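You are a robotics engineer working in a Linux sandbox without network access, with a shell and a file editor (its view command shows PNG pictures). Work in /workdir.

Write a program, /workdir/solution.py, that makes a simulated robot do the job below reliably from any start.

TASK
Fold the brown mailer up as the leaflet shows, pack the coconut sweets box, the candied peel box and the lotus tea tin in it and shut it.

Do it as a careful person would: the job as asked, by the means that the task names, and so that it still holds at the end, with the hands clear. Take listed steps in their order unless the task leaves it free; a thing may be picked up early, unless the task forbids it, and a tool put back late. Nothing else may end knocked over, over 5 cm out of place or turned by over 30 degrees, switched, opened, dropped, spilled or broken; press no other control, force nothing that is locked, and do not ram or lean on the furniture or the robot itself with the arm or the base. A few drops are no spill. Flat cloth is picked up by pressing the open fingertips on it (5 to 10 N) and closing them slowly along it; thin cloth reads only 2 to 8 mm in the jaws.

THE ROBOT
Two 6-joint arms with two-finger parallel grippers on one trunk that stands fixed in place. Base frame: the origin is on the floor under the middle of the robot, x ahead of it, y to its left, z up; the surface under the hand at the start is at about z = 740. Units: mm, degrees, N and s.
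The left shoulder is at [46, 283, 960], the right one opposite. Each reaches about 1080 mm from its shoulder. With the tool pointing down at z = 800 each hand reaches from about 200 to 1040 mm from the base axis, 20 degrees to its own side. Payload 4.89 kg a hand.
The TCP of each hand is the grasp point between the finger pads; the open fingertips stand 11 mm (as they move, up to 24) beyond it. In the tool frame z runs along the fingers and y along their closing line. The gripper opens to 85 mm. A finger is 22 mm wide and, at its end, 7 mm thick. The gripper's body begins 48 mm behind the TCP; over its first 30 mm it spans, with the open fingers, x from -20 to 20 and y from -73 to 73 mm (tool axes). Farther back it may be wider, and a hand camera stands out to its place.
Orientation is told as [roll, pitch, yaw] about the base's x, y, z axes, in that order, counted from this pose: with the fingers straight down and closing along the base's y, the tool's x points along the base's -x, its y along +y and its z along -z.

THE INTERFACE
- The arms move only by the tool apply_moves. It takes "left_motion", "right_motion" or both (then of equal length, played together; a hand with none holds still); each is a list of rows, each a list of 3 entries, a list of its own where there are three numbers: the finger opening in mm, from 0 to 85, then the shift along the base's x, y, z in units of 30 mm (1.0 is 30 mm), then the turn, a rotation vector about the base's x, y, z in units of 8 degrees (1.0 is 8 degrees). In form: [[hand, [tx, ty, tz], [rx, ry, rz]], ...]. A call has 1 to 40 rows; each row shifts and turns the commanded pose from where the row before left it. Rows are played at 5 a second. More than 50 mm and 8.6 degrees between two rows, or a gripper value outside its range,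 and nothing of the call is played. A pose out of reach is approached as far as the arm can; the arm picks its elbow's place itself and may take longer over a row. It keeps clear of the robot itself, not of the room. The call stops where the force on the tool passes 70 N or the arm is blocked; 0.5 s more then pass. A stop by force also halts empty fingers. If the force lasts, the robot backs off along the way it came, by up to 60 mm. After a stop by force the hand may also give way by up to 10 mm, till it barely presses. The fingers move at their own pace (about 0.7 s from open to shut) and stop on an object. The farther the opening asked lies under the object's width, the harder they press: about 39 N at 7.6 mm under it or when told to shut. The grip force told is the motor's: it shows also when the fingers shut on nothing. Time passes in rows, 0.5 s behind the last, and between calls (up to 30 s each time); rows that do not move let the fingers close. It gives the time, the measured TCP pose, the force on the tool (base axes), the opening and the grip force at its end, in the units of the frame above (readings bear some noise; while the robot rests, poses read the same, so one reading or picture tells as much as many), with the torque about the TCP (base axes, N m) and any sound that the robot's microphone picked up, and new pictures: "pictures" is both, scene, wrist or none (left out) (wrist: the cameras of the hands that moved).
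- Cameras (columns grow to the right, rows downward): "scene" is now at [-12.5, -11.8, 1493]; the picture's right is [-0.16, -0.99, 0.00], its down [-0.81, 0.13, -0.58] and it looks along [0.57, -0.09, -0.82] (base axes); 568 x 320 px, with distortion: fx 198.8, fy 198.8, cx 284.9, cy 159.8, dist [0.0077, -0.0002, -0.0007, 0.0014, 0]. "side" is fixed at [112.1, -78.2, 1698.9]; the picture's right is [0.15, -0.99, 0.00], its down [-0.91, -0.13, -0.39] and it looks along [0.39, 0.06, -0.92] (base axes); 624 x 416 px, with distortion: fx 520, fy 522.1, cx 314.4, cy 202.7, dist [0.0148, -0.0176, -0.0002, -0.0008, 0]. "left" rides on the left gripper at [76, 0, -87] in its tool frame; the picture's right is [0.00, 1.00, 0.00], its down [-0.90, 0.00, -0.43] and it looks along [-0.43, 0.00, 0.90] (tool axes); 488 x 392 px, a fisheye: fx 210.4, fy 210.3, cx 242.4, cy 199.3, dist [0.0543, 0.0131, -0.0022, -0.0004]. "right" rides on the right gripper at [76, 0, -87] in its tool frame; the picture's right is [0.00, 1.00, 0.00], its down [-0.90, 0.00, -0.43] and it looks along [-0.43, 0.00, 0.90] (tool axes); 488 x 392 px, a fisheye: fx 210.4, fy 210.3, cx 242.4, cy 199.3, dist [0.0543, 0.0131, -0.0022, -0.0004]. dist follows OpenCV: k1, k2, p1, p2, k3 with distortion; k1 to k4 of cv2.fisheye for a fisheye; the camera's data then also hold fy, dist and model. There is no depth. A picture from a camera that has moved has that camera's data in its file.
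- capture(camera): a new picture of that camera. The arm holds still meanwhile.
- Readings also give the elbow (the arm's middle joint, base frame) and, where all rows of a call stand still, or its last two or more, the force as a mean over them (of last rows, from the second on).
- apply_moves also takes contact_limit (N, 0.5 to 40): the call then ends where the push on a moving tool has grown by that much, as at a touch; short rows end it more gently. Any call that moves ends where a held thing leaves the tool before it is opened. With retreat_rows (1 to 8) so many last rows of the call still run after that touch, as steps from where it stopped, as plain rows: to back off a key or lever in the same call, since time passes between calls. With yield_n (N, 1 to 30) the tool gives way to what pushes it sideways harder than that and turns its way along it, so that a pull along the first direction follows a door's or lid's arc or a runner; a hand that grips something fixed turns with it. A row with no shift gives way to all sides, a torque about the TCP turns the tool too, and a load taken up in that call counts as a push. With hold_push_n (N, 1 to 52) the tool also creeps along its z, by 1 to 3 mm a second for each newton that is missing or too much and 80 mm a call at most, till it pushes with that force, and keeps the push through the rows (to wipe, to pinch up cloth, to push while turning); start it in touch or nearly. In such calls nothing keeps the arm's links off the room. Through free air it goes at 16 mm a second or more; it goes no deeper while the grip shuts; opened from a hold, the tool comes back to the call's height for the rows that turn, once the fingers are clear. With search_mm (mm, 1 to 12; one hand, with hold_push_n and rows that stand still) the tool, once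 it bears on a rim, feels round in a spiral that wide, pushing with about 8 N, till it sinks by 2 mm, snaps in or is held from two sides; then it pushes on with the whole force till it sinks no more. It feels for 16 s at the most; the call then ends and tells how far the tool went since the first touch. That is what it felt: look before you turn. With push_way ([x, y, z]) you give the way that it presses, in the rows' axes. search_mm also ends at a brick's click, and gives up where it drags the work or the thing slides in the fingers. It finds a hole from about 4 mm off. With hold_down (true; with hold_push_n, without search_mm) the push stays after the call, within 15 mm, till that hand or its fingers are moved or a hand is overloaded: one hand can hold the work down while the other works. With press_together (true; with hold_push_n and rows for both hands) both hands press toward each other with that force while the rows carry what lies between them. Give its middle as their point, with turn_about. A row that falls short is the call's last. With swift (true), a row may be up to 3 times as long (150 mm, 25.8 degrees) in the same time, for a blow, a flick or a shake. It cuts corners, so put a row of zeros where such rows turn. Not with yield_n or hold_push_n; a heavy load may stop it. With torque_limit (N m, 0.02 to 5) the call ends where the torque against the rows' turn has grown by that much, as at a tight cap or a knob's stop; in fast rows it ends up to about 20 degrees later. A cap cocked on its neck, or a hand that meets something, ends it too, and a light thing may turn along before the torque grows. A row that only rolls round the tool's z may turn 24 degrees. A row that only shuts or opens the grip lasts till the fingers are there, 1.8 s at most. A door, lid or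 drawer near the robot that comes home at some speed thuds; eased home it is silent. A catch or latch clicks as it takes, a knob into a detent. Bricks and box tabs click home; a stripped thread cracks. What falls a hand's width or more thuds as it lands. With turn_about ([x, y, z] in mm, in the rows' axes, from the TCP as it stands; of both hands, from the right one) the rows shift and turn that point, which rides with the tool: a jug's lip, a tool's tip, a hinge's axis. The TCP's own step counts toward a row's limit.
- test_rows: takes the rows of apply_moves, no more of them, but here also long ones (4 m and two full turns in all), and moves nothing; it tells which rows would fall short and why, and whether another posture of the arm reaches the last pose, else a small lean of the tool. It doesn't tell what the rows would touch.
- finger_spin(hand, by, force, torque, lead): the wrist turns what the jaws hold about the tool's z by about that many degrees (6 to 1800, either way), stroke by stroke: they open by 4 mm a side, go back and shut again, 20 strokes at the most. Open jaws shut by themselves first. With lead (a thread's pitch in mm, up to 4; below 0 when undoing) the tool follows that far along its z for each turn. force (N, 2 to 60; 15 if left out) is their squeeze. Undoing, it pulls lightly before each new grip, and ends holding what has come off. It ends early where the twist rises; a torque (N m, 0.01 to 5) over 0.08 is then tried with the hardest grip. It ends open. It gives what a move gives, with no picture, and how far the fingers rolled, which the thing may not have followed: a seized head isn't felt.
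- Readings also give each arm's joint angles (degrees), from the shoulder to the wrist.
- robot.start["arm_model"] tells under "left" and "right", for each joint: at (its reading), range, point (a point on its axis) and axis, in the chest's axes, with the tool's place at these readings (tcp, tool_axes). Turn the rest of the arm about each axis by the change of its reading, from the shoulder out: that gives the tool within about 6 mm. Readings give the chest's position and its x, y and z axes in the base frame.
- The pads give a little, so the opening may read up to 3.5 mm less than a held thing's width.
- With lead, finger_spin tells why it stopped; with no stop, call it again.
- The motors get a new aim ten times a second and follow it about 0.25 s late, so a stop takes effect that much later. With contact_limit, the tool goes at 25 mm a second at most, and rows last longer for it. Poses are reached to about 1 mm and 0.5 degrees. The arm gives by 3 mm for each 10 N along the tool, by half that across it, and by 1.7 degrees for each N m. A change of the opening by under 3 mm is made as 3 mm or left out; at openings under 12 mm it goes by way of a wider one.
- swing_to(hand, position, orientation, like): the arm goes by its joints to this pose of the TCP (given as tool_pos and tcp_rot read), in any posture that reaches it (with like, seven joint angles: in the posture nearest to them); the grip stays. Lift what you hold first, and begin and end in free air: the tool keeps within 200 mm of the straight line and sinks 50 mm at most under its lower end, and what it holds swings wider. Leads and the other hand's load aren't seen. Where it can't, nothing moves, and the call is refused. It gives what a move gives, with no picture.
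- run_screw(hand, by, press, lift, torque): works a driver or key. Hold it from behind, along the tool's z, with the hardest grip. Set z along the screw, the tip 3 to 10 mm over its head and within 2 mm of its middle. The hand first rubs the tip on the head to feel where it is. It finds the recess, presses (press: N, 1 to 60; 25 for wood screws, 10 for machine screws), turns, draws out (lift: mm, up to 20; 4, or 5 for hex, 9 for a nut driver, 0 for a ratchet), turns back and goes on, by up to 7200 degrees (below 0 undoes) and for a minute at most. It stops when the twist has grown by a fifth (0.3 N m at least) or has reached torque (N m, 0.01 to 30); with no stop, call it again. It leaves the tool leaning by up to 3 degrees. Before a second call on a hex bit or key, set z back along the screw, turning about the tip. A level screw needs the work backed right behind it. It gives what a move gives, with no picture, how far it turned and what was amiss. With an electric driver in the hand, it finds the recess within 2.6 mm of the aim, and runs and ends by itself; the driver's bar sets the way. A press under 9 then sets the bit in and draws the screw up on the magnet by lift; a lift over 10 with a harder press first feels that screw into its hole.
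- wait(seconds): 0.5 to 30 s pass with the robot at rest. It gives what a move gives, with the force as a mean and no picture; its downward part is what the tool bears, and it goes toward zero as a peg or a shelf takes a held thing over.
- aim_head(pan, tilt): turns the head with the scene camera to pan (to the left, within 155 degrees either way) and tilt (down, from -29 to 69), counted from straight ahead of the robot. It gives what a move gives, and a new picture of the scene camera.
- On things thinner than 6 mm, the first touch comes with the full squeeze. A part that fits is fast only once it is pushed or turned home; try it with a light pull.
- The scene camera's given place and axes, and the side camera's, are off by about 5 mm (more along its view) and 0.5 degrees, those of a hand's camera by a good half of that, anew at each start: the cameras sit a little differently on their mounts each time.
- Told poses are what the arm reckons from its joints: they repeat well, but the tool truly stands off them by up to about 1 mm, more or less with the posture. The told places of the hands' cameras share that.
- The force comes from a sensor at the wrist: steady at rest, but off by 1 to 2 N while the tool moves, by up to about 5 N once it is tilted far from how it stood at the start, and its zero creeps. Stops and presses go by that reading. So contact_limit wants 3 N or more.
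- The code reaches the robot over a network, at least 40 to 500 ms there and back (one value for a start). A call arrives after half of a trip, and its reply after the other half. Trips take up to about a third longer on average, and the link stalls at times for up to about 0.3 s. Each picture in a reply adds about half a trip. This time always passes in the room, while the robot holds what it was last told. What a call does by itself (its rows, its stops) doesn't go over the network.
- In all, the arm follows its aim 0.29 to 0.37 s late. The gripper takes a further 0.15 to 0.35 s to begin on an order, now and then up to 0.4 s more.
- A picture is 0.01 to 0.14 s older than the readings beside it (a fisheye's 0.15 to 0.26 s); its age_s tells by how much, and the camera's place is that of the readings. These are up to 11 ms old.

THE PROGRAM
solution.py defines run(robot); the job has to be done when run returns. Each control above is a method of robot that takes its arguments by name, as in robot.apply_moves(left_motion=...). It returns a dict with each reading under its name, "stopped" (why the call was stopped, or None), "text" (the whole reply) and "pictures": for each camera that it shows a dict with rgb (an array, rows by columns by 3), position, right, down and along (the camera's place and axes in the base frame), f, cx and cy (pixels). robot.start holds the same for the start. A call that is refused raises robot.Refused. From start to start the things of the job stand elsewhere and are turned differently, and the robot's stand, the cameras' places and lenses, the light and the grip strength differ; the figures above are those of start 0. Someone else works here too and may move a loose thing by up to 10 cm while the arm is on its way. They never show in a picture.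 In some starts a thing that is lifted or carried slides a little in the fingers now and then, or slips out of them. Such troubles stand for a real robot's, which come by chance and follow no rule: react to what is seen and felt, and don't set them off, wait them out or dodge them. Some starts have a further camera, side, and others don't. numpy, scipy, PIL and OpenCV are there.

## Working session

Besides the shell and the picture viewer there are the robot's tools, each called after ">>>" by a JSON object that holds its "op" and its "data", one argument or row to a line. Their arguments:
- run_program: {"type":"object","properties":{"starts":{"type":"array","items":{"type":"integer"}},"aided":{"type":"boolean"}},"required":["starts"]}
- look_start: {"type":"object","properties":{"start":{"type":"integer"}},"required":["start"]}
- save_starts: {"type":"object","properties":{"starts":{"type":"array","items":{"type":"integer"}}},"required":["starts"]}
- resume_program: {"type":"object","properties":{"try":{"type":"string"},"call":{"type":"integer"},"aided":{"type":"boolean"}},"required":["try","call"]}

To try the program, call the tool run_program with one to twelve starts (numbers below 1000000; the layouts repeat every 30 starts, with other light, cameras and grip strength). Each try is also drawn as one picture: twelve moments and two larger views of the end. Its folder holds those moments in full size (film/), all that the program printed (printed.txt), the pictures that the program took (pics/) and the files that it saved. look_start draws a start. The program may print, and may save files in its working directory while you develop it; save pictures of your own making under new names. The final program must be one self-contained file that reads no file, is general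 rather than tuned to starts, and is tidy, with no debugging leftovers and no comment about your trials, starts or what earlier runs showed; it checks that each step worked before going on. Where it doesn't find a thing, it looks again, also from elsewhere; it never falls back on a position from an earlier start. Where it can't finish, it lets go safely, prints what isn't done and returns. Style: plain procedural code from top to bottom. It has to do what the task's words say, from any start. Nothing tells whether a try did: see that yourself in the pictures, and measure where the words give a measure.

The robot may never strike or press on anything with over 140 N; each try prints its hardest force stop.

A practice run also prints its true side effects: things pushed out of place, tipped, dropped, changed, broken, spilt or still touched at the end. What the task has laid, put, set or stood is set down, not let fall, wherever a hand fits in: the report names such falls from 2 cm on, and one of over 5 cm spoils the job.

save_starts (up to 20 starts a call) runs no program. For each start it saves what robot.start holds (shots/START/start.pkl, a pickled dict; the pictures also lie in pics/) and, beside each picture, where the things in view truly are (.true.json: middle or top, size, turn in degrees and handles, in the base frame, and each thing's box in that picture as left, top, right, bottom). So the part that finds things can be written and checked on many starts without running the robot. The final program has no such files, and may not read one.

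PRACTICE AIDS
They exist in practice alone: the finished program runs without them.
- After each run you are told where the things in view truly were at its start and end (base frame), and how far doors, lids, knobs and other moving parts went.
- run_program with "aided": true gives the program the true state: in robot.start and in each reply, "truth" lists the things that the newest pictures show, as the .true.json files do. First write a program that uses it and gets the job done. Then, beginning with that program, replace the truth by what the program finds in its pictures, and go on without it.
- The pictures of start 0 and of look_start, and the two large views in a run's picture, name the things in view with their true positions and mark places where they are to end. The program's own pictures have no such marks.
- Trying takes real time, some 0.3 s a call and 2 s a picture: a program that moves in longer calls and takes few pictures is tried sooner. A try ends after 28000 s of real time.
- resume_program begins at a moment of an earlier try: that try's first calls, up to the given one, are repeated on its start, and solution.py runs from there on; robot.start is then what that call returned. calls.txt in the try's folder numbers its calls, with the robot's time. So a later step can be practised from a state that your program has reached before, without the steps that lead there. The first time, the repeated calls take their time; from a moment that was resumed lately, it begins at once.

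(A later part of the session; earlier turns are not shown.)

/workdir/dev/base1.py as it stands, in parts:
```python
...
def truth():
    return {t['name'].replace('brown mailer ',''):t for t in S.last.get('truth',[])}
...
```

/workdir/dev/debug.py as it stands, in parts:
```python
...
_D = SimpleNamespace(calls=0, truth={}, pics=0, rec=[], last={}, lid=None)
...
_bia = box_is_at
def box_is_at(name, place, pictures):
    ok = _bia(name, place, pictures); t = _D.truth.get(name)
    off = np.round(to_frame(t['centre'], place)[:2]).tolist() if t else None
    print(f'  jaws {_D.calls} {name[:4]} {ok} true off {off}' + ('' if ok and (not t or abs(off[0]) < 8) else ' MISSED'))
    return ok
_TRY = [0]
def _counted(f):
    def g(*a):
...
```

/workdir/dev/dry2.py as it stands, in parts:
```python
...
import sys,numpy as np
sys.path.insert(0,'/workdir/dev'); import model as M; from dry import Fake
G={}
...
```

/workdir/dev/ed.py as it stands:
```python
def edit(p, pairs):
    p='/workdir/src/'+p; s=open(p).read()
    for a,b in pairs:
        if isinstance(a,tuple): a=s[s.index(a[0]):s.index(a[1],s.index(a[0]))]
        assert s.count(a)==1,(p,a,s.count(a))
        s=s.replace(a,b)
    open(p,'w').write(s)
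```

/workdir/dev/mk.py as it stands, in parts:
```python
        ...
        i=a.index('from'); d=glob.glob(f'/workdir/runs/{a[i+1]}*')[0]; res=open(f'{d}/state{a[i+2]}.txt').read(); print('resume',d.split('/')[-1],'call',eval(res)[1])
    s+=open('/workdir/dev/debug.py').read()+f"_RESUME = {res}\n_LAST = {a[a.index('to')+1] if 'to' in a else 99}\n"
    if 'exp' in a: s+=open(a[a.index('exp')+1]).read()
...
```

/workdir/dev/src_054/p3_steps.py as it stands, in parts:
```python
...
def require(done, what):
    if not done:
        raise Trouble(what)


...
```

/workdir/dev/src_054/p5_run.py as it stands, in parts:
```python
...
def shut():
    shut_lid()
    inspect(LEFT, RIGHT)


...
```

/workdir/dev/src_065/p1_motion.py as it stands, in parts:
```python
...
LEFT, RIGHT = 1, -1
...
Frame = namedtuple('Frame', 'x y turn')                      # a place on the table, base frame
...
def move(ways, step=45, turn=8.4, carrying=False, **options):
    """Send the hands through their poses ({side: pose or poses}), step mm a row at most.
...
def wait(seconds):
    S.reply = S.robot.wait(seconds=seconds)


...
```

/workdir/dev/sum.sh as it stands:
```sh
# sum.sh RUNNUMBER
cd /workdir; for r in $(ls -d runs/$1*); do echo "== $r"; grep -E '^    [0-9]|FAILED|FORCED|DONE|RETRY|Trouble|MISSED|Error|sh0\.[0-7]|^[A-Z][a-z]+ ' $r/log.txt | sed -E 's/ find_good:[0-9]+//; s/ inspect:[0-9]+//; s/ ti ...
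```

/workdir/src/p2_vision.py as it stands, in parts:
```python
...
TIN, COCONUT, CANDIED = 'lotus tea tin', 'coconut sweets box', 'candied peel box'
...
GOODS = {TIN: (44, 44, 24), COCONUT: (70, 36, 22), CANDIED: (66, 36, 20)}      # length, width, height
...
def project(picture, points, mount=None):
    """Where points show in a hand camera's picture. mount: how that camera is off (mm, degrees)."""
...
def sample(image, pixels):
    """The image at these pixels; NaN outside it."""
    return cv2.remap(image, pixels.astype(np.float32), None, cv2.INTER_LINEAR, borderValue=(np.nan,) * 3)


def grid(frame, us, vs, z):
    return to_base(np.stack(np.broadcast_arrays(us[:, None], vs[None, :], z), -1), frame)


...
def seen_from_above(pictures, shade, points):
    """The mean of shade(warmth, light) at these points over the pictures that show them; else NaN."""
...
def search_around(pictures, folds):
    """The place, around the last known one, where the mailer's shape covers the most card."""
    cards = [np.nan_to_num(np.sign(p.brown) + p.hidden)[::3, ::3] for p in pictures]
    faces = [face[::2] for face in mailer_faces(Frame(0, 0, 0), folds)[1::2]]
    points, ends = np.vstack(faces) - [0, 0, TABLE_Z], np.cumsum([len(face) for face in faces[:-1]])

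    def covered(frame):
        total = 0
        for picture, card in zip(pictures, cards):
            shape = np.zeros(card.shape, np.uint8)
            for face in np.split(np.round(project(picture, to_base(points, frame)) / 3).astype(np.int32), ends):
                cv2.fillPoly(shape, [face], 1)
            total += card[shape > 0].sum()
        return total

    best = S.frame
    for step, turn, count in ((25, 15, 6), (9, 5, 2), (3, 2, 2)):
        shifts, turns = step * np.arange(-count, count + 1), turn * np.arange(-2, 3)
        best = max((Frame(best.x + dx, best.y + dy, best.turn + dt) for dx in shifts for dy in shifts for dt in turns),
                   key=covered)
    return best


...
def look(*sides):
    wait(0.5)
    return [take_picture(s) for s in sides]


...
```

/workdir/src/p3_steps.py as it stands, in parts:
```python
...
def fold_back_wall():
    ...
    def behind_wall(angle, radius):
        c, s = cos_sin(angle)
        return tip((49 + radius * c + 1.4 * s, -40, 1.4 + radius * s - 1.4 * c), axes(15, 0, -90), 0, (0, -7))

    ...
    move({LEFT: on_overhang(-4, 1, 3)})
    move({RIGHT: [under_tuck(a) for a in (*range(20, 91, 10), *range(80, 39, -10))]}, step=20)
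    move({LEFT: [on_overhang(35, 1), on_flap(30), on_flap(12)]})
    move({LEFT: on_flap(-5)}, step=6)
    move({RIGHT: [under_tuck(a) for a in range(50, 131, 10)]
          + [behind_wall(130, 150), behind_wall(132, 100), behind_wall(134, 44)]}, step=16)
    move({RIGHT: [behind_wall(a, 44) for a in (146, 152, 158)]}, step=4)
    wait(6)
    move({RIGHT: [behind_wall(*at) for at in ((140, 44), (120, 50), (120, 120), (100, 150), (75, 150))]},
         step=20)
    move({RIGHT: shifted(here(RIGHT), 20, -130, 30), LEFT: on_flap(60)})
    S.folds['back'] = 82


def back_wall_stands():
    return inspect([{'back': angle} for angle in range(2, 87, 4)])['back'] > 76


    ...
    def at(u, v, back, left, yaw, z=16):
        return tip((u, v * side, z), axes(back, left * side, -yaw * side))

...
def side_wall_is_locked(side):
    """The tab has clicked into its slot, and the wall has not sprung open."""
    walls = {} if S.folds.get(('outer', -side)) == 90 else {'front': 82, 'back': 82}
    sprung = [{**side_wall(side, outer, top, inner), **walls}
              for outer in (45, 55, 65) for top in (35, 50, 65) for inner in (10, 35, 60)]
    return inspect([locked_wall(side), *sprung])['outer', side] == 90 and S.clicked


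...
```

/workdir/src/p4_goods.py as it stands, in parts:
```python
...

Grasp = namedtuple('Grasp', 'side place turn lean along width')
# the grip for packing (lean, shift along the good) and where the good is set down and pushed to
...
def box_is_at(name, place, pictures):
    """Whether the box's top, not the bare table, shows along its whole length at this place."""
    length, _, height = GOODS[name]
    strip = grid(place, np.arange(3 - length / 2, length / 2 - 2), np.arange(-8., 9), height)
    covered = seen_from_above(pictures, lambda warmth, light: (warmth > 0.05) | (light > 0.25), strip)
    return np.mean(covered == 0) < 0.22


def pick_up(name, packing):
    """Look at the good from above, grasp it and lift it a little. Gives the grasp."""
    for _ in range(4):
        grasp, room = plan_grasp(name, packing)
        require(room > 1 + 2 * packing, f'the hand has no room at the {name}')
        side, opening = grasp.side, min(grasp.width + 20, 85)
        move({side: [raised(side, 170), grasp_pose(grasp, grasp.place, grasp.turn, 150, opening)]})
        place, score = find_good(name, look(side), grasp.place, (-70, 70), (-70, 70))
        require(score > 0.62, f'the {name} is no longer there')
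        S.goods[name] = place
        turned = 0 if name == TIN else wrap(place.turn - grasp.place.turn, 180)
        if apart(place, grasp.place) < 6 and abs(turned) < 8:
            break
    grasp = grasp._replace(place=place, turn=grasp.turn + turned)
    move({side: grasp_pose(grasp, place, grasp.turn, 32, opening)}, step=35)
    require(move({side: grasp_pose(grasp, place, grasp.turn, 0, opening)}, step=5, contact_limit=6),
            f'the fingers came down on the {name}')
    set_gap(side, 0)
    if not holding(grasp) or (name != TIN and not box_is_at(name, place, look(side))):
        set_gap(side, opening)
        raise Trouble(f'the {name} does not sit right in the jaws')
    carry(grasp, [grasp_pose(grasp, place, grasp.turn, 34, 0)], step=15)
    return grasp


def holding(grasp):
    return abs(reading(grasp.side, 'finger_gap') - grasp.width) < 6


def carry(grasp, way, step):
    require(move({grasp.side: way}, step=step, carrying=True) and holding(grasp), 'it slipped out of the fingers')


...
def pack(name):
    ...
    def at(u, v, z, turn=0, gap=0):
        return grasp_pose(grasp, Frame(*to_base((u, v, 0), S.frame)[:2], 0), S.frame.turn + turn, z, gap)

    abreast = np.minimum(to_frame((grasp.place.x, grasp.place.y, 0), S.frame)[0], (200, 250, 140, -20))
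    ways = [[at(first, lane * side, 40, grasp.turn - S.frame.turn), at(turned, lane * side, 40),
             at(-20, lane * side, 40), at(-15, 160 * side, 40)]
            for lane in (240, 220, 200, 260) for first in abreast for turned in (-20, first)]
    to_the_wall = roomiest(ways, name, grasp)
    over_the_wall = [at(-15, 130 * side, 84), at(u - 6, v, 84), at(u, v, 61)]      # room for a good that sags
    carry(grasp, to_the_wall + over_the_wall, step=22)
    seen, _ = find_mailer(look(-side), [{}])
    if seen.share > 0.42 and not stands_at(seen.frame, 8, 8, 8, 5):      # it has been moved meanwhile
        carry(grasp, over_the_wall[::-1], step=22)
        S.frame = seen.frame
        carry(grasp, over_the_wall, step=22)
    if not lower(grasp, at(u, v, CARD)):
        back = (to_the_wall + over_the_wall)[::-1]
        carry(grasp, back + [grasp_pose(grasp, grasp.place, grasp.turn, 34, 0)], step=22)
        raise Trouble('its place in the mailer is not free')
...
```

View /workdir/v/a.png

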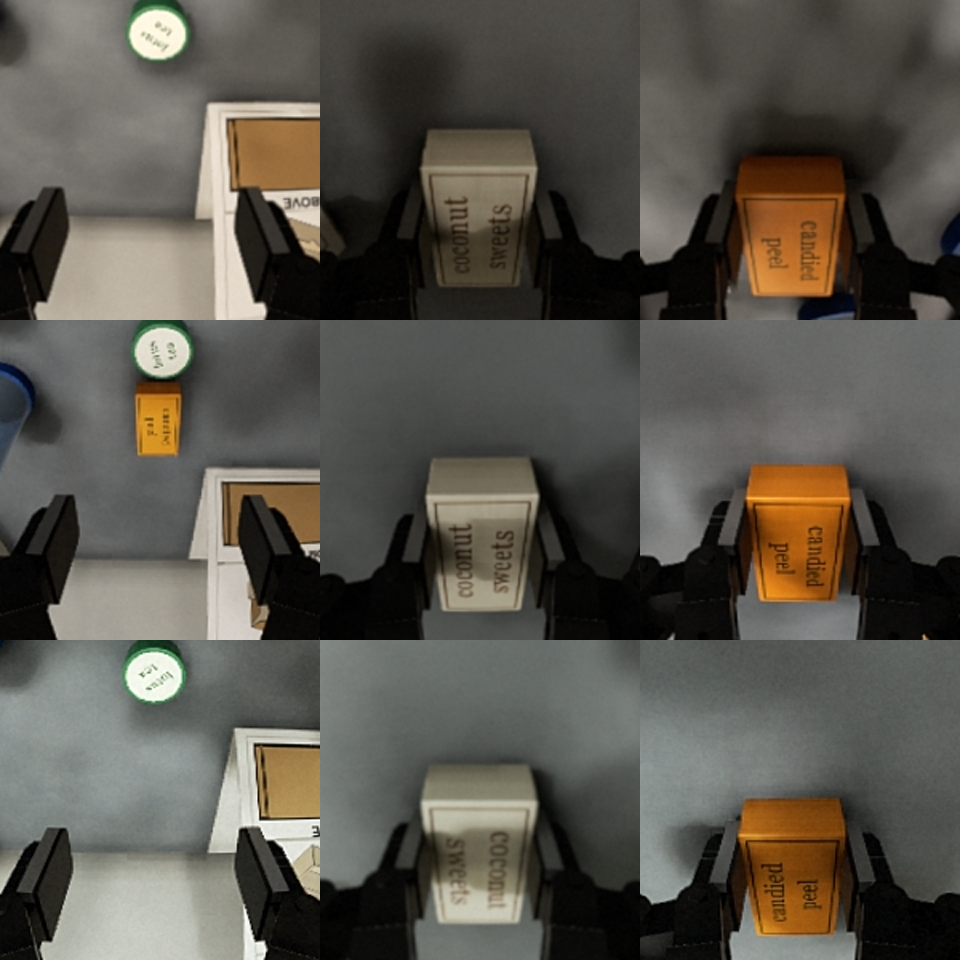

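```bash
cd /workdir && cat > /tmp/e.py <<'E'
import sys; sys.path.insert(0,'/workdir/dev')
from ed import edit
edit('p4_goods.py', [
("Grasp = namedtuple('Grasp', 'side place turn lean along width')", "Grasp = namedtuple('Grasp', 'side place turn lean along width picture', defaults=(None,))"),
("""def box_is_at(name, place, pictures):""", """def box_is_at(name, place, picture):"""),
("covered = seen_from_above(pictures, lambda", "covered = seen_from_above([picture], lambda"),
("""    if not holding(grasp) or (name != TIN and not box_is_at(name, place, look(side))):
""", """    grasp = grasp._replace(picture=look(side)[0])
    if not holding(grasp) or (name != TIN and not box_is_at(name, place, grasp.picture)):
"""),
("""def carry(grasp, way, step):""", '''def sits_as_grasped(name, grasp):
    """Whether the good's label still shows in the hand's picture where it did when the jaws shut."""
    length, _, height = GOODS[name]
    label = grid(grasp.place, np.arange(6 - length / 2, length / 2 - 6, 0.5), np.arange(-15, 15, 0.5), height)
    views = [sample(picture.light, project(grasp.picture, label)) for picture in (grasp.picture, *look(grasp.side))]
    before, now = (view - cv2.GaussianBlur(view, (0, 0), 3) for view in views)
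    return cv2.matchTemplate(now, before[6:-6, 6:-6], cv2.TM_CCOEFF_NORMED).max() > 0.55


def carry(grasp, way, step):'''),
("""    over_the_wall = [at(-15, 130 * side, 84), at(u - 6, v, 84), at(u, v, 61)]      # room for a good that sags
    carry(grasp, to_the_wall + over_the_wall, step=22)
""", """    over_the_wall = [at(-15, 135 * side, 92), at(u - 6, v, 92), at(u, v, 61)]      # room for a good that sags
    carry(grasp, to_the_wall, step=22)
    require(sits_as_grasped(name, grasp), 'it has slid in the fingers')
    carry(grasp, over_the_wall, step=22)
"""),
])
edit('p3_steps.py', [
("""    wait(6)
    move({RIGHT: [behind_wall(*at)""", """    wait(3)
    move({RIGHT: behind_wall(166, 44)}, step=2)
    wait(6)
    move({RIGHT: [behind_wall(*at)"""),
("S.folds['back'] = 82", "S.folds['back'] = 84"),
("[{'back': angle} for angle in range(2, 87, 4)]", "[{'back': angle} for angle in range(4, 89, 4)]"),
("{'front': 82, 'back': 82}", "{'front': 82, 'back': 84}"),
])
edit('p2_vision.py', [
("""        best = max((Frame(best.x + dx, best.y + dy, best.turn + dt) for dx in shifts for dy in shifts for dt in turns),
                   key=covered)
""", """        around = [Frame(best.x + dx, best.y + dy, best.turn + dt) for dx in shifts for dy in shifts for dt in turns]
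        best = max(around, key=covered)
""")])
s=open('/workdir/dev/debug.py').read()
s=s.replace("_TRY = [0]\n", """_mt = cv2.matchTemplate
def _matched(*a):
    r = _mt(*a); f = sys._getframe(1).f_locals; t = _D.truth.get(f['name'])
    print(f"  label {_D.calls} {f['name'][:4]} {r.max():.2f} at{[int(i) - 6 for i in np.unravel_index(r.argmax(), r.shape)]}" + (f" low{740 + 40 + GOODS[f['name']][2] / 2 - t['centre'][2]:.0f} tilt{t.get('tilt')}" if t else '') + (' MISSED' if r.max() < 0.75 else ''))
    return r
cv2.matchTemplate = _matched
""")
open('/workdir/dev/debug.py','w').write(s)
E
python3 /tmp/e.py && python3 dev/mk.py && awk 'length>116' src/*.py; python3 dev/dry2.py 350 0 | tail -12
```

```text
Traceback (most recent call last):
  File "/workdir/dev/dry2.py", line 66, in <module>
    for st in G['STEPS']: st[1](*st[3:]); st[2](*st[3:])
                          ~~~~~^^^^^^^^^
  File "p4_goods", line 193, in clear_work_place
  File "p4_goods", line 175, in move_aside
  File "p4_goods", line 107, in pick_up
IndexError: list index out of range
```

```bash
cd /workdir && sed -n 40,70p dev/dry2.py | cut -c1-220
```

```text
        b=io.StringIO()
        with contextlib.redirect_stdout(b): r=Fake.apply_moves(s,**k)
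        msg=b.getvalue().split('):')[-1].strip()+' '+' '.join(f'{k}={d:.0f}@{i}' for k,(d,i) in out.items())
        if msg.strip(): print(where(),f'[{len(next(iter(rows.values())))}]',msg)
        for h in s.p: r[h+'_contact_force']=[0,0,0]
        return r
r=F2(0); G['begin'](r)
tab=Frame(edge,yc,0)
for i,X in enumerate((91,196,301)): r.obst[f'H{i}']=(np.array([edge+X,yc-378,740.]),np.array([edge+X,yc-378,850.]),30)
for i,Y in enumerate(range(-200,201,50)): r.obst[f'leaf{i}']=(np.array([edge+385,yc+Y,740.]),np.array([edge+585,yc+Y,1005.]),3)
r.obst['glass']=(np.array([edge+95,yc+495,740.]),np.array([edge+95,yc+495,820.]),28); r.obst['pot']=(np.array([edge-10,yc+480,740.]),np.array([edge-10,yc+480,810.]),35)
G['find_mailer']=lambda pictures,states:(G['Fit'](S.frame,S.folds,None,1),{}); G['require']=lambda *a:None; G['look']=lambda *a:[]; G['holding']=lambda g:True
G['press']=lambda t,f:G['move'](t)
G['find_good']=lambda name,*a,**k:((Frame(*G['to_base']((0,G['PACKING'][name][4]*S.tin_side,0),S.frame)[:2],0),1) if k.get('packed') else (S.goods[name],1)); G['locate']=lambda *a:None
_sg=G['set_gap']
def sg(side,gap):
    _sg(side,gap); f=I.stack(0)[1]
    return f.frame.f_locals['grasp'].width if f.function=='pick_up' else 3
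G['set_gap']=sg
def survey():
    S.table=tab; S.frame=Frame(edge+125,yc,0)
    for u, v, z, yaw in ((150, 150, 270, 0), (60, 120, 240, -90), (60, 150, 240, 0)):
        G['move']({s: G['tip']((u, v * s, z), G['axes'](yaw=yaw * s), 85) for s in (1,-1)})
    S.frame=Frame(edge+125,yc,15); S.housings=[np.array([edge+X,yc-378,874]) for X in (91,196,301)]
    S.goods={G['TIN']:Frame(edge+130,yc-273,0),G['COCONUT']:Frame(edge+139,yc+266,29),G['CANDIED']:Frame(edge+208,yc-287,49)}
survey()
for st in G['STEPS']: st[1](*st[3:]); st[2](*st[3:])
print('t',r.t,'calls',r.n,{k[:4]:np.round(G['to_frame']((v.x,v.y,0),tab)[:2]).tolist() for k,v in S.goods.items()})
L=np.vstack(low)
print('low sweep',' '.join(f"{x}:{L[(L[:,0]>=x)&(L[:,0]<x+25),1].min():.0f}..{L[(L[:,0]>=x)&(L[:,0]<x+25),1].max():.0f}" for x in range(0,400,25) if ((L[:,0]>=x)&(L[:,0]<x+25)).any()))
```

```bash
cd /workdir && sed -i "s/G\['look'\]=lambda \*a:\[\];/G['look']=lambda *a:[None]; G['box_is_at']=G['sits_as_grasped']=lambda *a:True;/" dev/dry2.py && python3 dev/dry2.py 350 0 | tail -22 | cut -c1-150
```

```text
raise_side_wall:254 [12] hands=6@12 
lock_side_wall:271>square_back_wall:205 [5]  l.spring/TF=6@4 l.link/TF=2@5
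lock_side_wall:271>square_back_wall:207 [5]  l.spring/TF=5@1
raise_side_wall:254 [12] hands=6@12 
fold_wing:314 [4]  r.body/TF=5@4
fold_wing:315 [2]  r.spring/TF=-1@1 r.body/TF=5@1
fold_wing:319 [2]  r.body/TF=5@1
fold_wing:314 [4]  l.body/TF=5@4
fold_wing:315 [2]  l.spring/TF=-1@1 l.body/TF=5@1
fold_wing:319 [2]  l.body/TF=5@1
crease_tuck_flap:353 [15] l.w2/table=58@15 
crease_tuck_flap:354 [9] l.w2/table=50@9 
shut_lid:390 [6] hands=14@6 
shut_lid:391 [17] hands=11@1 
t 596.8000000000008 calls 247 {'lotu': [130.0, -273.0], 'coco': [241.0, 260.0], 'cand': [208.0, -287.0]}
low sweep 0:19..159 25:-84..159 50:-164..138 75:-164..155 100:-189..237 125:-181..233 150:-142..133 175:-130..135 200:-89..139 225:-85..116 250:-129..
```

>>> {"op": "run_program", "data": {
  "starts": [83,84,90,91],
  "aided": true
}}

```text
start 83: the program ran to its end; ended at 921 s after 422 calls; force stops 0; side effects: none; picture: runs/067_start83/film.png
truly, at the start (base frame, mm): brown mailer middle [488.0, -7.0, 741.0], turned -76.0 degrees; coconut sweets box middle [436.0, 235.0, 751.0], turned -6.0 degrees; brown mailer inside top [492.0, -6.0, 743.0], turned -76.0 degrees; candied peel box middle [487.0, -282.0, 750.0], turned -120.0 degrees; lotus tea tin middle [687.0, -229.0, 752.0], turned 28.0 degrees; filter housing middle [546.0, -378.0, 807.0], turned -90.0 degrees; filter housing middle [651.0, -378.0, 807.0], turned -90.0 degrees; filter housing middle [441.0, -378.0, 807.0], turned -90.0 degrees; brown mailer right inner wall middle [533.0, -180.0, 741.0], turned to 0.0 degrees (shut 90.0, open 0.0); brown mailer right wall top middle [525.0, -152.0, 741.0], turned to -0.0 degrees (shut 90.0, open 0.0); brown mailer left back ear middle [533.0,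 119.0, 741.0], turned to 0.0 degrees (shut 90.0, open 0.0); brown mailer left lid wing middle [609.0, 128.0, 741.0], turned to 0.0 degrees (shut 90.0, open 0.0); brown mailer right outer wall middle [518.0, -123.0, 741.0], turned to -0.0 degrees (shut 90.0, open 0.0); brown mailer left outer wall middle [459.0, 109.0, 741.0], turned to -0.0 degrees (shut 90.0, open 0.0); brown mailer left wall top middle [451.0, 138.0, 741.0], turned to -0.0 degrees (shut 90.0, open 0.0); brown mailer right back ear middle [588.0, -96.0, 741.0], turned to 0.0 degrees (shut 90.0, open 0.0)
truly, at the end (base frame, mm): brown mailer middle [512.0, 7.0, 741.0], turned -85.0 degrees; coconut sweets box middle [511.0, 59.0, 754.0], turned 1.0 degrees; brown mailer inside top [516.0, 8.0, 743.0], turned -85.0 degrees; candied peel box middle [517.0, 3.0, 753.0], turned -176.0 degrees; lotus tea tin middle [536.0, -45.0, 755.0], turned 39.0 degrees; brown mailer left wall top middle [504.0, 97.0, 794.0], turned to 91.4 degrees (shut 90.0, open 0.0); brown mailer right wall top middle [519.0, -83.0, 795.0], turned to 90.5 degrees (shut 90.0, open 0.0); brown mailer left lid wing middle [506.0, 88.0, 773.0], turned to 95.1 degrees (shut 90.0, open 0.0); brown mailer left outer wall middle [504.0, 101.0, 768.0], turned to 89.5 degrees (shut 90.0, open 0.0); brown mailer left inner wall middle [505.0, 93.0, 769.0], turned to 87.8 degrees (shut 90.0, open 0.0); brown mailer right lid wing middle [519.0, -73.0, 773.0], turned to 94.5 degrees (shut 90.0, open 0.0); brown mailer right outer wall middle [519.0, -86.0, 768.0], turned to 89.5 degrees (shut 90.0, open 0.0); brown mailer left back ear middle [532.0, 99.0, 766.0], turned to 89.4 degrees (shut 90.0, open 0.0); brown mailer right inner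 wall middle [519.0, -79.0, 769.0], turned to 88.7 degrees (shut 90.0, open 0.0); brown mailer left front ear middle [476.0, 95.0, 767.0], turned to 89.4 degrees (shut 90.0, open 0.0); brown mailer right back ear middle [546.0, -80.0, 766.0], turned to 89.4 degrees (shut 90.0, open 0.0)
truly, parts that move: brown mailer right inner wall turns from 90 (shut) to 0 (open) degrees: 0 at the start, 0 to 109.9 on the way, 88.7 at the end; brown mailer right wall top turns from 90 (shut) to 0 (open) degrees: -0 at the start, -0 to 98.7 on the way, 90.5 at the end; brown mailer left back ear turns from 90 (shut) to 0 (open) degrees: 0 at the start, -44.9 to 143.2 on the way, 89.4 at the end; brown mailer left lid wing turns from 90 (shut) to 0 (open) degrees: 0 at the start, -0.9 to 160.9 on the way, 95.1 at the end; brown mailer right outer wall turns from 90 (shut) to 0 (open) degrees: -0 at the start, -1.9 to 90 on the way, 89.5 at the end; brown mailer left outer wall turns from 90 (shut) to 0 (open) degrees: -0 at the start, -2.3 to 90.5 on the way, 89.5 at the end; brown mailer left wall top turns from 90 (shut) to 0 (open) degrees: -0 at the start, -0.6 to 98.8 on the way, 91.4 at the end; brown mailer right back ear turns from 90 (shut) to 0 (open) degrees: 0 at the start, -44.9 to 140.3 on the way, 89.4 at the end

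start 84: the program ran to its end; ended at 640 s after 396 calls; force stops 1, the hardest at 80 N; side effects: none; picture: runs/067_start84/film.png
truly, at the start (base frame, mm): brown mailer middle [497.0, -14.0, 741.0], turned -96.0 degrees; coconut sweets box middle [672.0, 166.0, 751.0], turned -99.0 degrees; brown mailer inside top [501.0, -15.0, 743.0], turned -96.0 degrees; candied peel box middle [594.0, -336.0, 750.0], turned -134.0 degrees; lotus tea tin middle [579.0, -243.0, 752.0], turned -123.0 degrees; filter housing middle [441.0, -428.0, 807.0], turned -90.0 degrees; filter housing middle [546.0, -428.0, 807.0], turned -90.0 degrees; brown mailer left inner wall middle [516.0, 164.0, 741.0], turned to -0.0 degrees (shut 90.0, open 0.0); brown mailer left wall top middle [513.0, 135.0, 741.0], turned to -0.0 degrees (shut 90.0, open 0.0); brown mailer left back ear middle [582.0, 88.0, 741.0], turned to 0.0 degrees (shut 90.0, open 0.0); filter housing middle [651.0, -428.0, 807.0], turned -90.0 degrees; brown mailer left outer wall middle [510.0, 105.0, 741.0], turned to -0.0 degrees (shut 90.0, open 0.0); brown mailer left lid wing middle [657.0, 70.0, 741.0], turned to 0.0 degrees (shut 90.0, open 0.0); bamboo tray middle [613.0, 416.0, 750.0], turned -90.0 degrees; drip plate middle [443.0, 351.0, 747.0], turned -90.0 degrees; brown mailer left front ear middle [435.0, 104.0, 741.0], turned to -0.0 degrees (shut 90.0, open 0.0)
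truly, at the end (base frame, mm): brown mailer middle [609.0, -238.0, 741.0], turned -81.0 degrees; coconut sweets box middle [672.0, 166.0, 751.0], turned -99.0 degrees; brown mailer inside top [613.0, -237.0, 743.0], turned -81.0 degrees; candied peel box middle [624.0, -359.0, 750.0], turned -164.0 degrees; lotus tea tin middle [641.0, -283.0, 755.0], turned -117.0 degrees; brown mailer tuck flap middle [626.0, -235.0, 896.0], turned to 64.5 degrees (shut 90.0, open 0.0); brown mailer lid middle [653.0, -231.0, 842.0], turned to 6.6 degrees (shut 90.0, open 0.0); brown mailer left lid wing middle [639.0, -131.0, 842.0], turned to -5.1 degrees (shut 90.0, open 0.0); brown mailer right lid wing middle [668.0, -331.0, 842.0], turned to 0.0 degrees (shut 90.0, open 0.0); brown mailer left wall top middle [595.0, -148.0, 795.0], turned to 89.5 degrees (shut 90.0, open 0.0); brown mailer left front ear middle [568.0, -153.0, 767.0], turned to 89.4 degrees (shut 90.0, open 0.0); brown mailer front wall middle [560.0, -245.0, 768.0], turned to 89.6 degrees (shut 90.0, open 0.0); brown mailer left inner wall middle [596.0, -152.0, 769.0], turned to 89.7 degrees (shut 90.0, open 0.0); brown mailer left outer wall middle [595.0, -145.0, 768.0], turned to 89.4 degrees (shut 90.0, open 0.0); brown mailer left back ear middle [623.0, -144.0, 767.0], turned to 89.4 degrees (shut 90.0, open 0.0); brown mailer back wall middle [657.0, -230.0, 768.0], turned to 89.5 degrees (shut 90.0, open 0.0)
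truly, parts that move: brown mailer left inner wall turns from 90 (shut) to 0 (open) degrees: -0 at the start, -0 to 108.9 on the way, 89.7 at the end; brown mailer left wall top turns from 90 (shut) to 0 (open) degrees: -0 at the start, -0.5 to 92.1 on the way, 89.5 at the end; brown mailer left back ear turns from 90 (shut) to 0 (open) degrees: 0 at the start, -68.2 to 139.4 on the way, 89.4 at the end; brown mailer left outer wall turns from 90 (shut) to 0 (open) degrees: -0 at the start, -1.9 to 90.2 on the way, 89.4 at the end; brown mailer left lid wing turns from 90 (shut) to 0 (open) degrees: 0 at the start, -5.1 to 0 on the way, -5.1 at the end; brown mailer left front ear turns from 90 (shut) to 0 (open) degrees: -0 at the start, -2.3 to 142.5 on the way, 89.4 at the end; brown mailer right lid wing turns from 90 (shut) to 0 (open) degrees: 0 at the start, 0 to 0 on the way, 0 at the end; brown mailer right back ear turns from 90 (shut) to 0 (open) degrees: 0 at the start, -68.2 to 142.4 on the way, 89.4 at the end

start 90: the program ran to its end; ended at 794 s after 457 calls; force stops 0; side effects: none; picture: runs/067_start90/film.png
truly, at the start (base frame, mm): brown mailer middle [441.0, -40.0, 741.0], turned -87.0 degrees; coconut sweets box middle [439.0, 266.0, 751.0], turned -151.0 degrees; brown mailer inside top [445.0, -40.0, 743.0], turned -87.0 degrees; candied peel box middle [508.0, -287.0, 750.0], turned 49.0 degrees; lotus tea tin middle [658.0, -246.0, 752.0], turned 50.0 degrees; filter housing middle [601.0, -378.0, 807.0], turned -90.0 degrees; filter housing middle [496.0, -378.0, 807.0], turned -90.0 degrees; filter housing middle [391.0, -378.0, 807.0], turned -90.0 degrees; yellow end piece middle [571.0, -458.0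, 747.0], turned -90.0 degrees; brown mailer right inner wall middle [449.0, -219.0, 741.0], turned to 0.0 degrees (shut 90.0, open 0.0); yellow end piece middle [481.0, -458.0, 747.0], turned -90.0 degrees; brown mailer right lid wing middle [595.0, -134.0, 741.0], turned to 0.0 degrees (shut 90.0, open 0.0); brown mailer right back ear middle [520.0, -147.0, 741.0], turned to 0.0 degrees (shut 90.0, open 0.0); brown mailer right wall top middle [448.0, -190.0, 741.0], turned to -0.0 degrees (shut 90.0, open 0.0); brown mailer left back ear middle [509.0, 74.0, 741.0], turned to 0.0 degrees (shut 90.0, open 0.0); brown mailer left lid wing middle [585.0, 68.0, 741.0], turned to 0.0 degrees (shut 90.0, open 0.0)
truly, at the end (base frame, mm): brown mailer middle [513.0, 9.0, 741.0], turned -87.0 degrees; coconut sweets box middle [515.0, 61.0, 754.0], turned 178.0 degrees; brown mailer inside top [517.0, 9.0, 743.0], turned -87.0 degrees; candied peel box middle [517.0, 5.0, 753.0], turned -178.0 degrees; lotus tea tin middle [532.0, -43.0, 755.0], turned 48.0 degrees; brown mailer left wall top middle [508.0, 99.0, 795.0], turned to 88.0 degrees (shut 90.0, open 0.0); brown mailer right wall top middle [518.0, -81.0, 794.0], turned to 91.4 degrees (shut 90.0, open 0.0); brown mailer left lid wing middle [509.0, 89.0, 773.0], turned to 94.2 degrees (shut 90.0, open 0.0); brown mailer left outer wall middle [508.0, 102.0, 768.0], turned to 89.5 degrees (shut 90.0, open 0.0); brown mailer right lid wing middle [518.0, -72.0, 773.0], turned to 93.5 degrees (shut 90.0, open 0.0); brown mailer right outer wall middle [518.0, -84.0, 768.0], turned to 89.5 degrees (shut 90.0, open 0.0); brown mailer left inner wall middle [508.0, 95.0, 769.0], turned to 91.2 degrees (shut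 90.0, open 0.0); brown mailer right inner wall middle [517.0, -77.0, 769.0], turned to 87.8 degrees (shut 90.0, open 0.0); brown mailer left back ear middle [535.0, 100.0, 766.0], turned to 89.4 degrees (shut 90.0, open 0.0); brown mailer left front ear middle [480.0, 97.0, 767.0], turned to 89.4 degrees (shut 90.0, open 0.0); brown mailer right back ear middle [545.0, -80.0, 766.0], turned to 89.4 degrees (shut 90.0, open 0.0)
truly, parts that move: brown mailer right inner wall turns from 90 (shut) to 0 (open) degrees: 0 at the start, 0 to 109.5 on the way, 87.8 at the end; brown mailer right lid wing turns from 90 (shut) to 0 (open) degrees: 0 at the start, 0 to 158.7 on the way, 93.5 at the end; brown mailer right back ear turns from 90 (shut) to 0 (open) degrees: 0 at the start, -47.5 to 142.2 on the way, 89.4 at the end; brown mailer right wall top turns from 90 (shut) to 0 (open) degrees: -0 at the start, -0 to 98.9 on the way, 91.4 at the end; brown mailer left back ear turns from 90 (shut) to 0 (open) degrees: 0 at the start, -47.5 to 141.7 on the way, 89.4 at the end; brown mailer left lid wing turns from 90 (shut) to 0 (open) degrees: 0 at the start, 0 to 159.9 on the way, 94.2 at the end; brown mailer tuck flap turns from 90 (shut) to 0 (open) degrees: -0 at the start, -0.1 to 117.1 on the way, 88 at the end; brown mailer lid turns from 90 (shut) to 0 (open) degrees: -0 at the start, -16 to 91.5 on the way, 91.5 at the end

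start 91: the program ran to its end; ended at 1292 s after 721 calls; force stops 0; side effects: none; picture: runs/067_start91/film.png
truly, at the start (base frame, mm): brown mailer middle [538.0, 118.0, 741.0], turned -112.0 degrees; coconut sweets box middle [522.0, 372.0, 751.0], turned -133.0 degrees; brown mailer inside top [541.0, 117.0, 743.0], turned -112.0 degrees; candied peel box middle [516.0, -164.0, 750.0], turned 178.0 degrees; lotus tea tin middle [569.0, -91.0, 752.0], turned -150.0 degrees; brown mailer left inner wall middle [603.0, 285.0, 741.0], turned to -0.0 degrees (shut 90.0, open 0.0); brown mailer left wall top middle [592.0, 258.0, 741.0], turned to -0.0 degrees (shut 90.0, open 0.0); brown mailer left front ear middle [509.0, 249.0, 741.0], turned to -0.0 degrees (shut 90.0, open 0.0); brown mailer left outer wall middle [582.0, 230.0, 741.0], turned to -0.0 degrees (shut 90.0, open 0.0); filter housing middle [596.0, -278.0, 807.0], turned -90.0 degrees; filter housing middle [491.0, -278.0, 807.0], turned -90.0 degrees; brown mailer left back ear middle [647.0, 194.0, 741.0], turned to 0.0 degrees (shut 90.0, open 0.0); brown mailer front wall middle [468.0, 146.0, 741.0], turned to 0.0 degrees (shut 90.0, open 0.0); filter housing middle [701.0, -278.0, 807.0], turned -90.0 degrees; drip plate middle [493.0, 501.0, 747.0], turned -90.0 degrees; brown mailer right inner wall middle [472.0, -48.0, 741.0], turned to 0.0 degrees (shut 90.0, open 0.0)
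truly, at the end (base frame, mm): brown mailer middle [527.0, 109.0, 741.0], turned -90.0 degrees; coconut sweets box middle [644.0, 362.0, 751.0], turned -180.0 degrees; brown mailer inside top [531.0, 109.0, 743.0], turned -90.0 degrees; candied peel box middle [745.0, -159.0, 750.0], turned -179.0 degrees; lotus tea tin middle [551.0, 59.0, 755.0], turned -157.0 degrees; brown mailer tuck flap middle [547.0, 109.0, 899.0], turned to 58.3 degrees (shut 90.0, open 0.0); brown mailer left lid wing middle [575.0, 210.0, 842.0], turned to -6.5 degrees (shut 90.0, open 0.0); brown mailer right lid wing middle [571.0, 8.0, 842.0], turned to 0.0 degrees (shut 90.0, open 0.0); brown mailer lid middle [572.0, 109.0, 842.0], turned to 5.2 degrees (shut 90.0, open 0.0); brown mailer left wall top middle [528.0, 199.0, 794.0], turned to 91.6 degrees (shut 90.0, open 0.0); brown mailer right wall top middle [526.0, 19.0, 794.0], turned to 90.5 degrees (shut 90.0, open 0.0); brown mailer left front ear middle [500.0, 200.0, 767.0], turned to 89.4 degrees (shut 90.0, open 0.0); brown mailer left outer wall middle [528.0, 203.0, 768.0], turned to 89.5 degrees (shut 90.0, open 0.0); brown mailer left inner wall middle [528.0, 196.0, 769.0], turned to 87.7 degrees (shut 90.0, open 0.0); brown mailer right outer wall middle [526.0, 16.0, 768.0], turned to 89.5 degrees (shut 90.0, open 0.0); brown mailer right front ear middle [498.0, 19.0, 767.0], turned to 89.4 degrees (shut 90.0, open 0.0)
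truly, parts that move: brown mailer left inner wall turns from 90 (shut) to 0 (open) degrees: -0 at the start, -0 to 110.1 on the way, 87.7 at the end; brown mailer left wall top turns from 90 (shut) to 0 (open) degrees: -0 at the start, -0.6 to 96.4 on the way, 91.6 at the end; brown mailer left front ear turns from 90 (shut) to 0 (open) degrees: -0 at the start, -4.8 to 144.2 on the way, 89.4 at the end; brown mailer left outer wall turns from 90 (shut) to 0 (open) degrees: -0 at the start, -1.7 to 90.4 on the way, 89.5 at the end; brown mailer left back ear turns from 90 (shut) to 0 (open) degrees: 0 at the start, -55.8 to 144.4 on the way, 89.4 at the end; brown mailer front wall turns from 90 (shut) to 0 (open) degrees: 0 at the start, -2.7 to 136.9 on the way, 89.8 at the end; brown mailer right inner wall turns from 90 (shut) to 0 (open) degrees: 0 at the start, 0 to 98.9 on the way, 88.7 at the end; brown mailer back wall turns from 90 (shut) to 0 (open) degrees: -0 at the start, -0 to 155.7 on the way, 89.8 at the end
```

```bash
cd /workdir && for r in 83 84 90 91; do echo $r; grep -E 'fold_back_wall' runs/067_start$r/full.txt | sed -E 's/<[a-z_]+:[0-9]+//g; s/ (R[A-Z]{2}|LFE)=-?[0-9]+//g; s/\{l: //; s/,r: //; s/\}//' | cut -c1-120 | tail -7 | head -6;  grep -oE '^[0-9]+ t[0-9]+|TF=-?[0-9]+' runs/067_start$r/full.txt | paste -sd' ' | grep -oE '[0-9]+ t[0-9]+ TF=[0-9]+' | head -3 | paste -sd' '; grep raise_side runs/067_start$r/full.txt | grep -oE 'BW=[0-9]+' | head -1; grep label runs/067_start$r/log.txt; done; H=8 sh dev/sum.sh 067
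```

```text
83
104 t191 fold_back_wall:731 [-2,-1,16][5,-1,17] g62.0,0.0 BW=141 LBE=-7 box[-3,1],-0 
105 t195 fold_back_wall:732 [-1,-1,16][2,-1,13] g62.0,0.0 BW=145 LBE=-19 box[-3,1],-0 
106 t197 fold_back_wall:733 [-1,0,16][2,-2,21] g62.0,0.0 BW=148 LBE=-24 box[-3,1],-0 
107 t204 fold_back_wall:734 [-2,0,15][1,-1,15] g62.0,0.0 BW=153 LBE=-45 box[-3,1],-0 
108 t208 fold_back_wall:735 [-2,-1,16][-1,0,0] g62.3,0.0 BW=91 LBE=-20 box[-3,1],-0 
109 t209 fold_back_wall:737 [1,-1,0][0,0,-1] g59.5,0.0 BW=91 LBE=-20 box[-3,1],-0 STOP stopped in row 3 (left hand): the
390 t833 TF=80 391 t836 TF=98 392 t842 TF=98
BW=82
  label 276 lotu 0.93 at[0, 0] low0 tilt0
  label 308 coco 0.98 at[0, 0] low0 tilt1
  label 340 cand 0.97 at[0, 0] low0 tilt0
84
68 t102 fold_back_wall:731 [-1,0,14][3,-1,19] g62.0,0.0 BW=142 LBE=-10 LLW=-5 box[-1,1],-0 
69 t106 fold_back_wall:732 [-1,0,14][1,-3,14] g62.0,0.0 BW=147 LBE=-25 LLW=-5 box[-1,1],-0 
70 t107 fold_back_wall:733 [-1,0,14][1,-1,24] g62.0,0.0 BW=150 LBE=-30 LLW=-5 box[-1,1],-0 
71 t114 fold_back_wall:734 [-1,0,14][0,1,10] g62.0,0.0 BW=159 LBE=-68 LLW=-5 box[-1,1],-0 
72 t117 fold_back_wall:735 [-1,0,14][1,0,-1] g62.0,0.0 BW=94 LBE=-33 LLW=-5 box[-1,1],-0 
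73 t118 fold_back_wall:737 [0,0,-1][0,-1,-1] g60.1,0.0 BW=94 LBE=-33 LLW=-5 box[-1,1],-0 STOP stopped in row 3 (left han
79 t130 TF=112 80 t133 TF=129 81 t136 TF=129
BW=86
  label 361 lotu 0.91 at[0, 0] low0 tilt0
90
68 t101 fold_back_wall:731 [-1,0,14][3,-1,18] g62.7,0.0 BW=141 LBE=-7 box[-1,0],-0 
69 t104 fold_back_wall:732 [-1,0,14][2,0,13] g62.7,0.0 BW=145 LBE=-20 box[-1,0],-0 
70 t106 fold_back_wall:733 [-1,0,13][1,-1,23] g62.7,0.0 BW=148 LBE=-25 box[-1,0],-0 
71 t113 fold_back_wall:734 [-1,0,14][-1,0,15] g62.7,0.0 BW=154 LBE=-48 box[-1,0],-0 
72 t116 fold_back_wall:735 [-1,0,14][-1,-1,0] g62.7,0.0 BW=91 LBE=-20 box[-2,0],-0 
73 t117 fold_back_wall:737 [1,0,-1][0,0,0] g60.4,0.0 BW=91 LBE=-20 box[-2,0],-0 STOP stopped in row 3 (left hand): the h
425 t720 TF=80 426 t722 TF=97 427 t728 TF=98
BW=84
  label 252 lotu 0.94 at[0, 0] low0 tilt0
  label 313 coco 0.95 at[0, 0] low-1 tilt0
  label 375 cand 0.98 at[0, 0] low1 tilt0
91
104 t194 fold_back_wall:731 [-1,1,16][6,-1,17] g60.0,0.0 BW=142 LBE=-9 LLW=-7 box[-2,1],-0 
105 t197 fold_back_wall:732 [-1,0,16][2,-1,13] g60.0,0.0 BW=146 LBE=-23 LLW=-7 box[-2,1],-0 
106 t199 fold_back_wall:733 [-1,1,16][1,0,22] g60.0,0.0 BW=149 LBE=-28 LLW=-7 box[-2,1],-0 
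107 t206 fold_back_wall:734 [-1,1,16][-2,0,13] g60.0,0.0 BW=156 LBE=-56 LLW=-7 box[-2,1],-0 
108 t210 fold_back_wall:735 [-1,0,16][-1,1,0] g60.0,0.0 BW=92 LBE=-26 LLW=-7 box[-2,1],-0 
109 t211 fold_back_wall:737 [1,0,0][-1,1,0] g58.5,0.0 BW=92 LBE=-26 LLW=-7 box[-2,1],-0 STOP stopped in row 3 (left hand
115 t225 TF=115 121 t248 TF=68 122 t249 TF=68
BW=84
  label 365 lotu 0.91 at[0, 0] low0 tilt0
== runs/067_start83
DONE LLW=95 RLW=94 box[1,0],0 LID (91.4, 88.1) t 920.3
== runs/067_start84
    0 MOVED 79 fold_front_wall:759 brown m [20.0, 19.0, 4.0] tilt 5
  look 91 front_wall_stands sh0.64 moved(23.8,17.6,0.3) err(-1.1,0.1,-0.7) FW=2
  look 95 front_wall_stands sh0.71 moved(23.2,17.2,0.4) err(-1.6,-0.4,-0.6) FW=6
  look 99 front_wall_stands sh0.68 moved(23.5,18.0,0.4) err(-1.3,0.5,-0.6) FW=2
  look 103 front_wall_stands sh0.64 moved(23.5,17.5,0.4) err(-1.3,-0.1,-0.7) FW=2
RETRY front_wall_stands () 103 L=9 LBE=-25 LLW=-5 RBE=-25 TF=77 box[2,0],1
  look 113 slide_to_edge sh0.73 moved(4.1,2.6,-0.1) err(-1.2,-0.4,-0.3) 
  look 117 slide_to_edge sh0.78 moved(4.0,2.7,-0.0) err(-1.4,-0.3,-0.3) 
== runs/067_start90
    0 MOVED 277 pick_up:1121<pack:1255 coconut [-38.0, 19.0, 0.0] tilt 0
While trying to pack the coconut sweets box: the coconut sweets box does not sit right in the jaws.
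  coco 292 is_packed sc0.43 at[7,-58],42 err(33.4,-343.2,37) z11 MISSED
  coco 296 is_packed sc0.39 at[10,-38],-66 err(36.4,-322.2,-71) z11 MISSED
RETRY is_packed ('coconut sweets box',) 300 box[0,0],0
    0 MOVED 343 pack:1269 candied [-18.0, 73.0, -34.0] tilt 0
    343 t580 pack:1269 [0,-1,0][0,-1,0]} g60.8,3.0 FW=90 box[0,0],0 STOP row 24 (right hand): the held thing left the tool; the commanded
While trying to pack the candied peel box: it slipped out of the fingers.
== runs/067_start91
  look 127 front_wall_stands sh0.72 moved(9.9,18.5,-0.6) err(-0.2,0.6,-0.6) FW=2
RETRY front_wall_stands () 131 BW=75 L=6 LBE=-19 LLW=-7 RBE=-19 TF=68 box[0,0],1
  look 141 slide_to_edge sh0.73 moved(1.5,3.6,-0.3) err(-0.6,0.4,-0.5) 
  look 165 hold_at sh0.70 moved(-1.0,0.4,-0.2) err(-0.8,-0.0,-0.4) 
  look 168 hold_at sh0.74 moved(-1.2,0.2,-0.2) err(-0.9,-0.3,-0.5) 
  look 187 hold_at sh0.78 moved(-0.2,-0.1,0.0) err(-0.5,0.4,-0.5) 
  look 198 hold_at sh0.79 moved(1.2,-0.4,-0.4) err(0.1,0.2,-0.6) 
RETRY ears_are_in (1,) 209 BW=86 FW=90 L=6 LFE=83 RBE=83 RFE=82 TF=74 box[0,0],1
20:26
```

```bash
cd /workdir && sed -n 1,39p dev/dry2.py | cut -c1-240; grep -n "caps\|def " dev/model.py | head -30
```

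```text
"""dry run of src/* with stubbed vision. usage: dry2.py edge yc [v]"""
import sys,numpy as np
sys.path.insert(0,'/workdir/dev'); import model as M; from dry import Fake
G={}
for f in ('p1_motion','p2_vision','p3_steps','p4_goods','p5_run'): exec(compile(open(f'/workdir/src/{f}.py').read(),f,'exec'),G)
S=G['S']; Frame=G['Frame']
edge,yc=float(sys.argv[1]),float(sys.argv[2]); verbose=len(sys.argv)>3
import inspect as I
def where(): return '>'.join(f'{f.function}:{f.lineno}' for f in I.stack()[::-1] if f.filename[:2] in('p3','p4','p5') or f.function=='survey')[-70:]
KEY={'front':'FW','back':'BW','lid':'L','tuck':'TF','front ear':'FE','back ear':'BE','wing':'LW','outer':'OW','top':'WT','inner':'IW'}
low=[]
class F2(Fake):
    def apply_moves(s,**k):
        import io,contextlib
        rows={h:k[h+'_motion'] for h in s.p if k.get(h+'_motion')}
        p={h:s.p[h].copy() for h in rows}; R={h:s.R[h].copy() for h in rows}; out={}
        ang={(KEY[n] if isinstance(n,str) else 'RL'[n[1]>0]+KEY[n[0]]):a for n,a in S.folds.items()}; T=M.pose_panels(ang)
        for h in rows:
            for i,(g,t,r) in enumerate(rows[h]):
                p[h]=p[h]+30*np.array(t); R[h]=M.Rot.from_rotvec(8*np.array(r),degrees=True).as_matrix()@R[h]
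                parts=M.world((p[h],R[h],g)); X=np.vstack(list(parts.values()))[::4]
                Y=G['to_frame'](X,S.table)
                if 'p4' not in [f.filename[:2] for f in I.stack(0)] and not S.packed: low.append(Y[Y[:,2]<32][::5,:2])
                if verbose and (np.linalg.norm(t)*30>21 or np.linalg.norm(r)*8>7):
                    Y=G['to_frame'](X,S.frame)
                    if np.abs(Y).max(1).min()<260:
                        for n in M.PAN:
                            d=M.pdist(Y,n,T).min()
                            if d<5 and d<out.get(h[0]+'/'+n,(9,))[0]: out[h[0]+'/'+n]=(d,i+1)
                if S.folds.get('back') and not any(f.function in('shut_lid','crease_tuck_flap') for f in I.stack(0)):
                    for kk,XX in parts.items():
                        if kk[:3] in('pad','fol'): continue
                        Y=G['to_frame'](XX[::3],S.frame)
                        if np.abs(Y).max(1).min()>220: continue
                        for bw in ((78,86) if S.folds['back']<90 else (89,)):
                            TT=M.pose_panels({**ang,'BW':bw})
                            for n in('L','TF','LLW','RLW'):
                                d=M.pdist(Y,n,TT).min(); key=f'{h[0]}.{kk.strip("+-")}/{n}'
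                                if d<8 and d<out.get(key,(9,))[0]: out[key]=(d,i+1)
5:def rot(ax,a): return Rot.from_euler(ax,a,degrees=True).as_matrix()
8:def fk(h,q):
16:def ik(h,p,R,q):
26:def capsules(h,q):
31:def segdist(a,b,c,d):
34:def ptseg(X,c,d):
36:def tipoff(g): return 11+np.sqrt(57.5**2-(37-(85.4-g)/2)**2)-44
37:def surf(V,d=3.0):
46:def hand(g):
50:    def bx(X,Y,Z): return [(x,y,z) for x in X for y in Y for z in Z]
51:    def link(a,b,w,r=6): return [(x,p[0]+r*np.cos(k),p[1]+r*np.sin(k)) for x in(-w,w) for p in(a,b) for k in np.arange(6)*np.pi/3]
65:def panels():
81:def pose_panels(ang):
88:def pdist(X,n,T):
95:def world(pose): p,R,g=pose[:3]; return {k:X@R.T+p for k,X in hand(g).items()}
96:def check(tag,ang,lim=6,**poses):
109:def draw(ang,poses,scale=1.0,views=((0,0),(90,0),(0,90))):
123:def ori(lu=0,lv=0,yaw=0): return rot('y',lu)@rot('x',-lv)@rot('z',yaw)@R0
124:def at(p,R,g=0,loc=(0,0,0)): return (np.array(p,float)-R@(np.array(loc,float)+[0,0,tipoff(g)]),R,g)
125:def arms(tag,o,q0=None,**poses):
133:        Q[h]=q; C[h]=capsules(h,q); out.append(f"{h[0]}{np.round(q[J]).astype(int).tolist()}"+(' FAIL' if e>1e-3 else ''))
```

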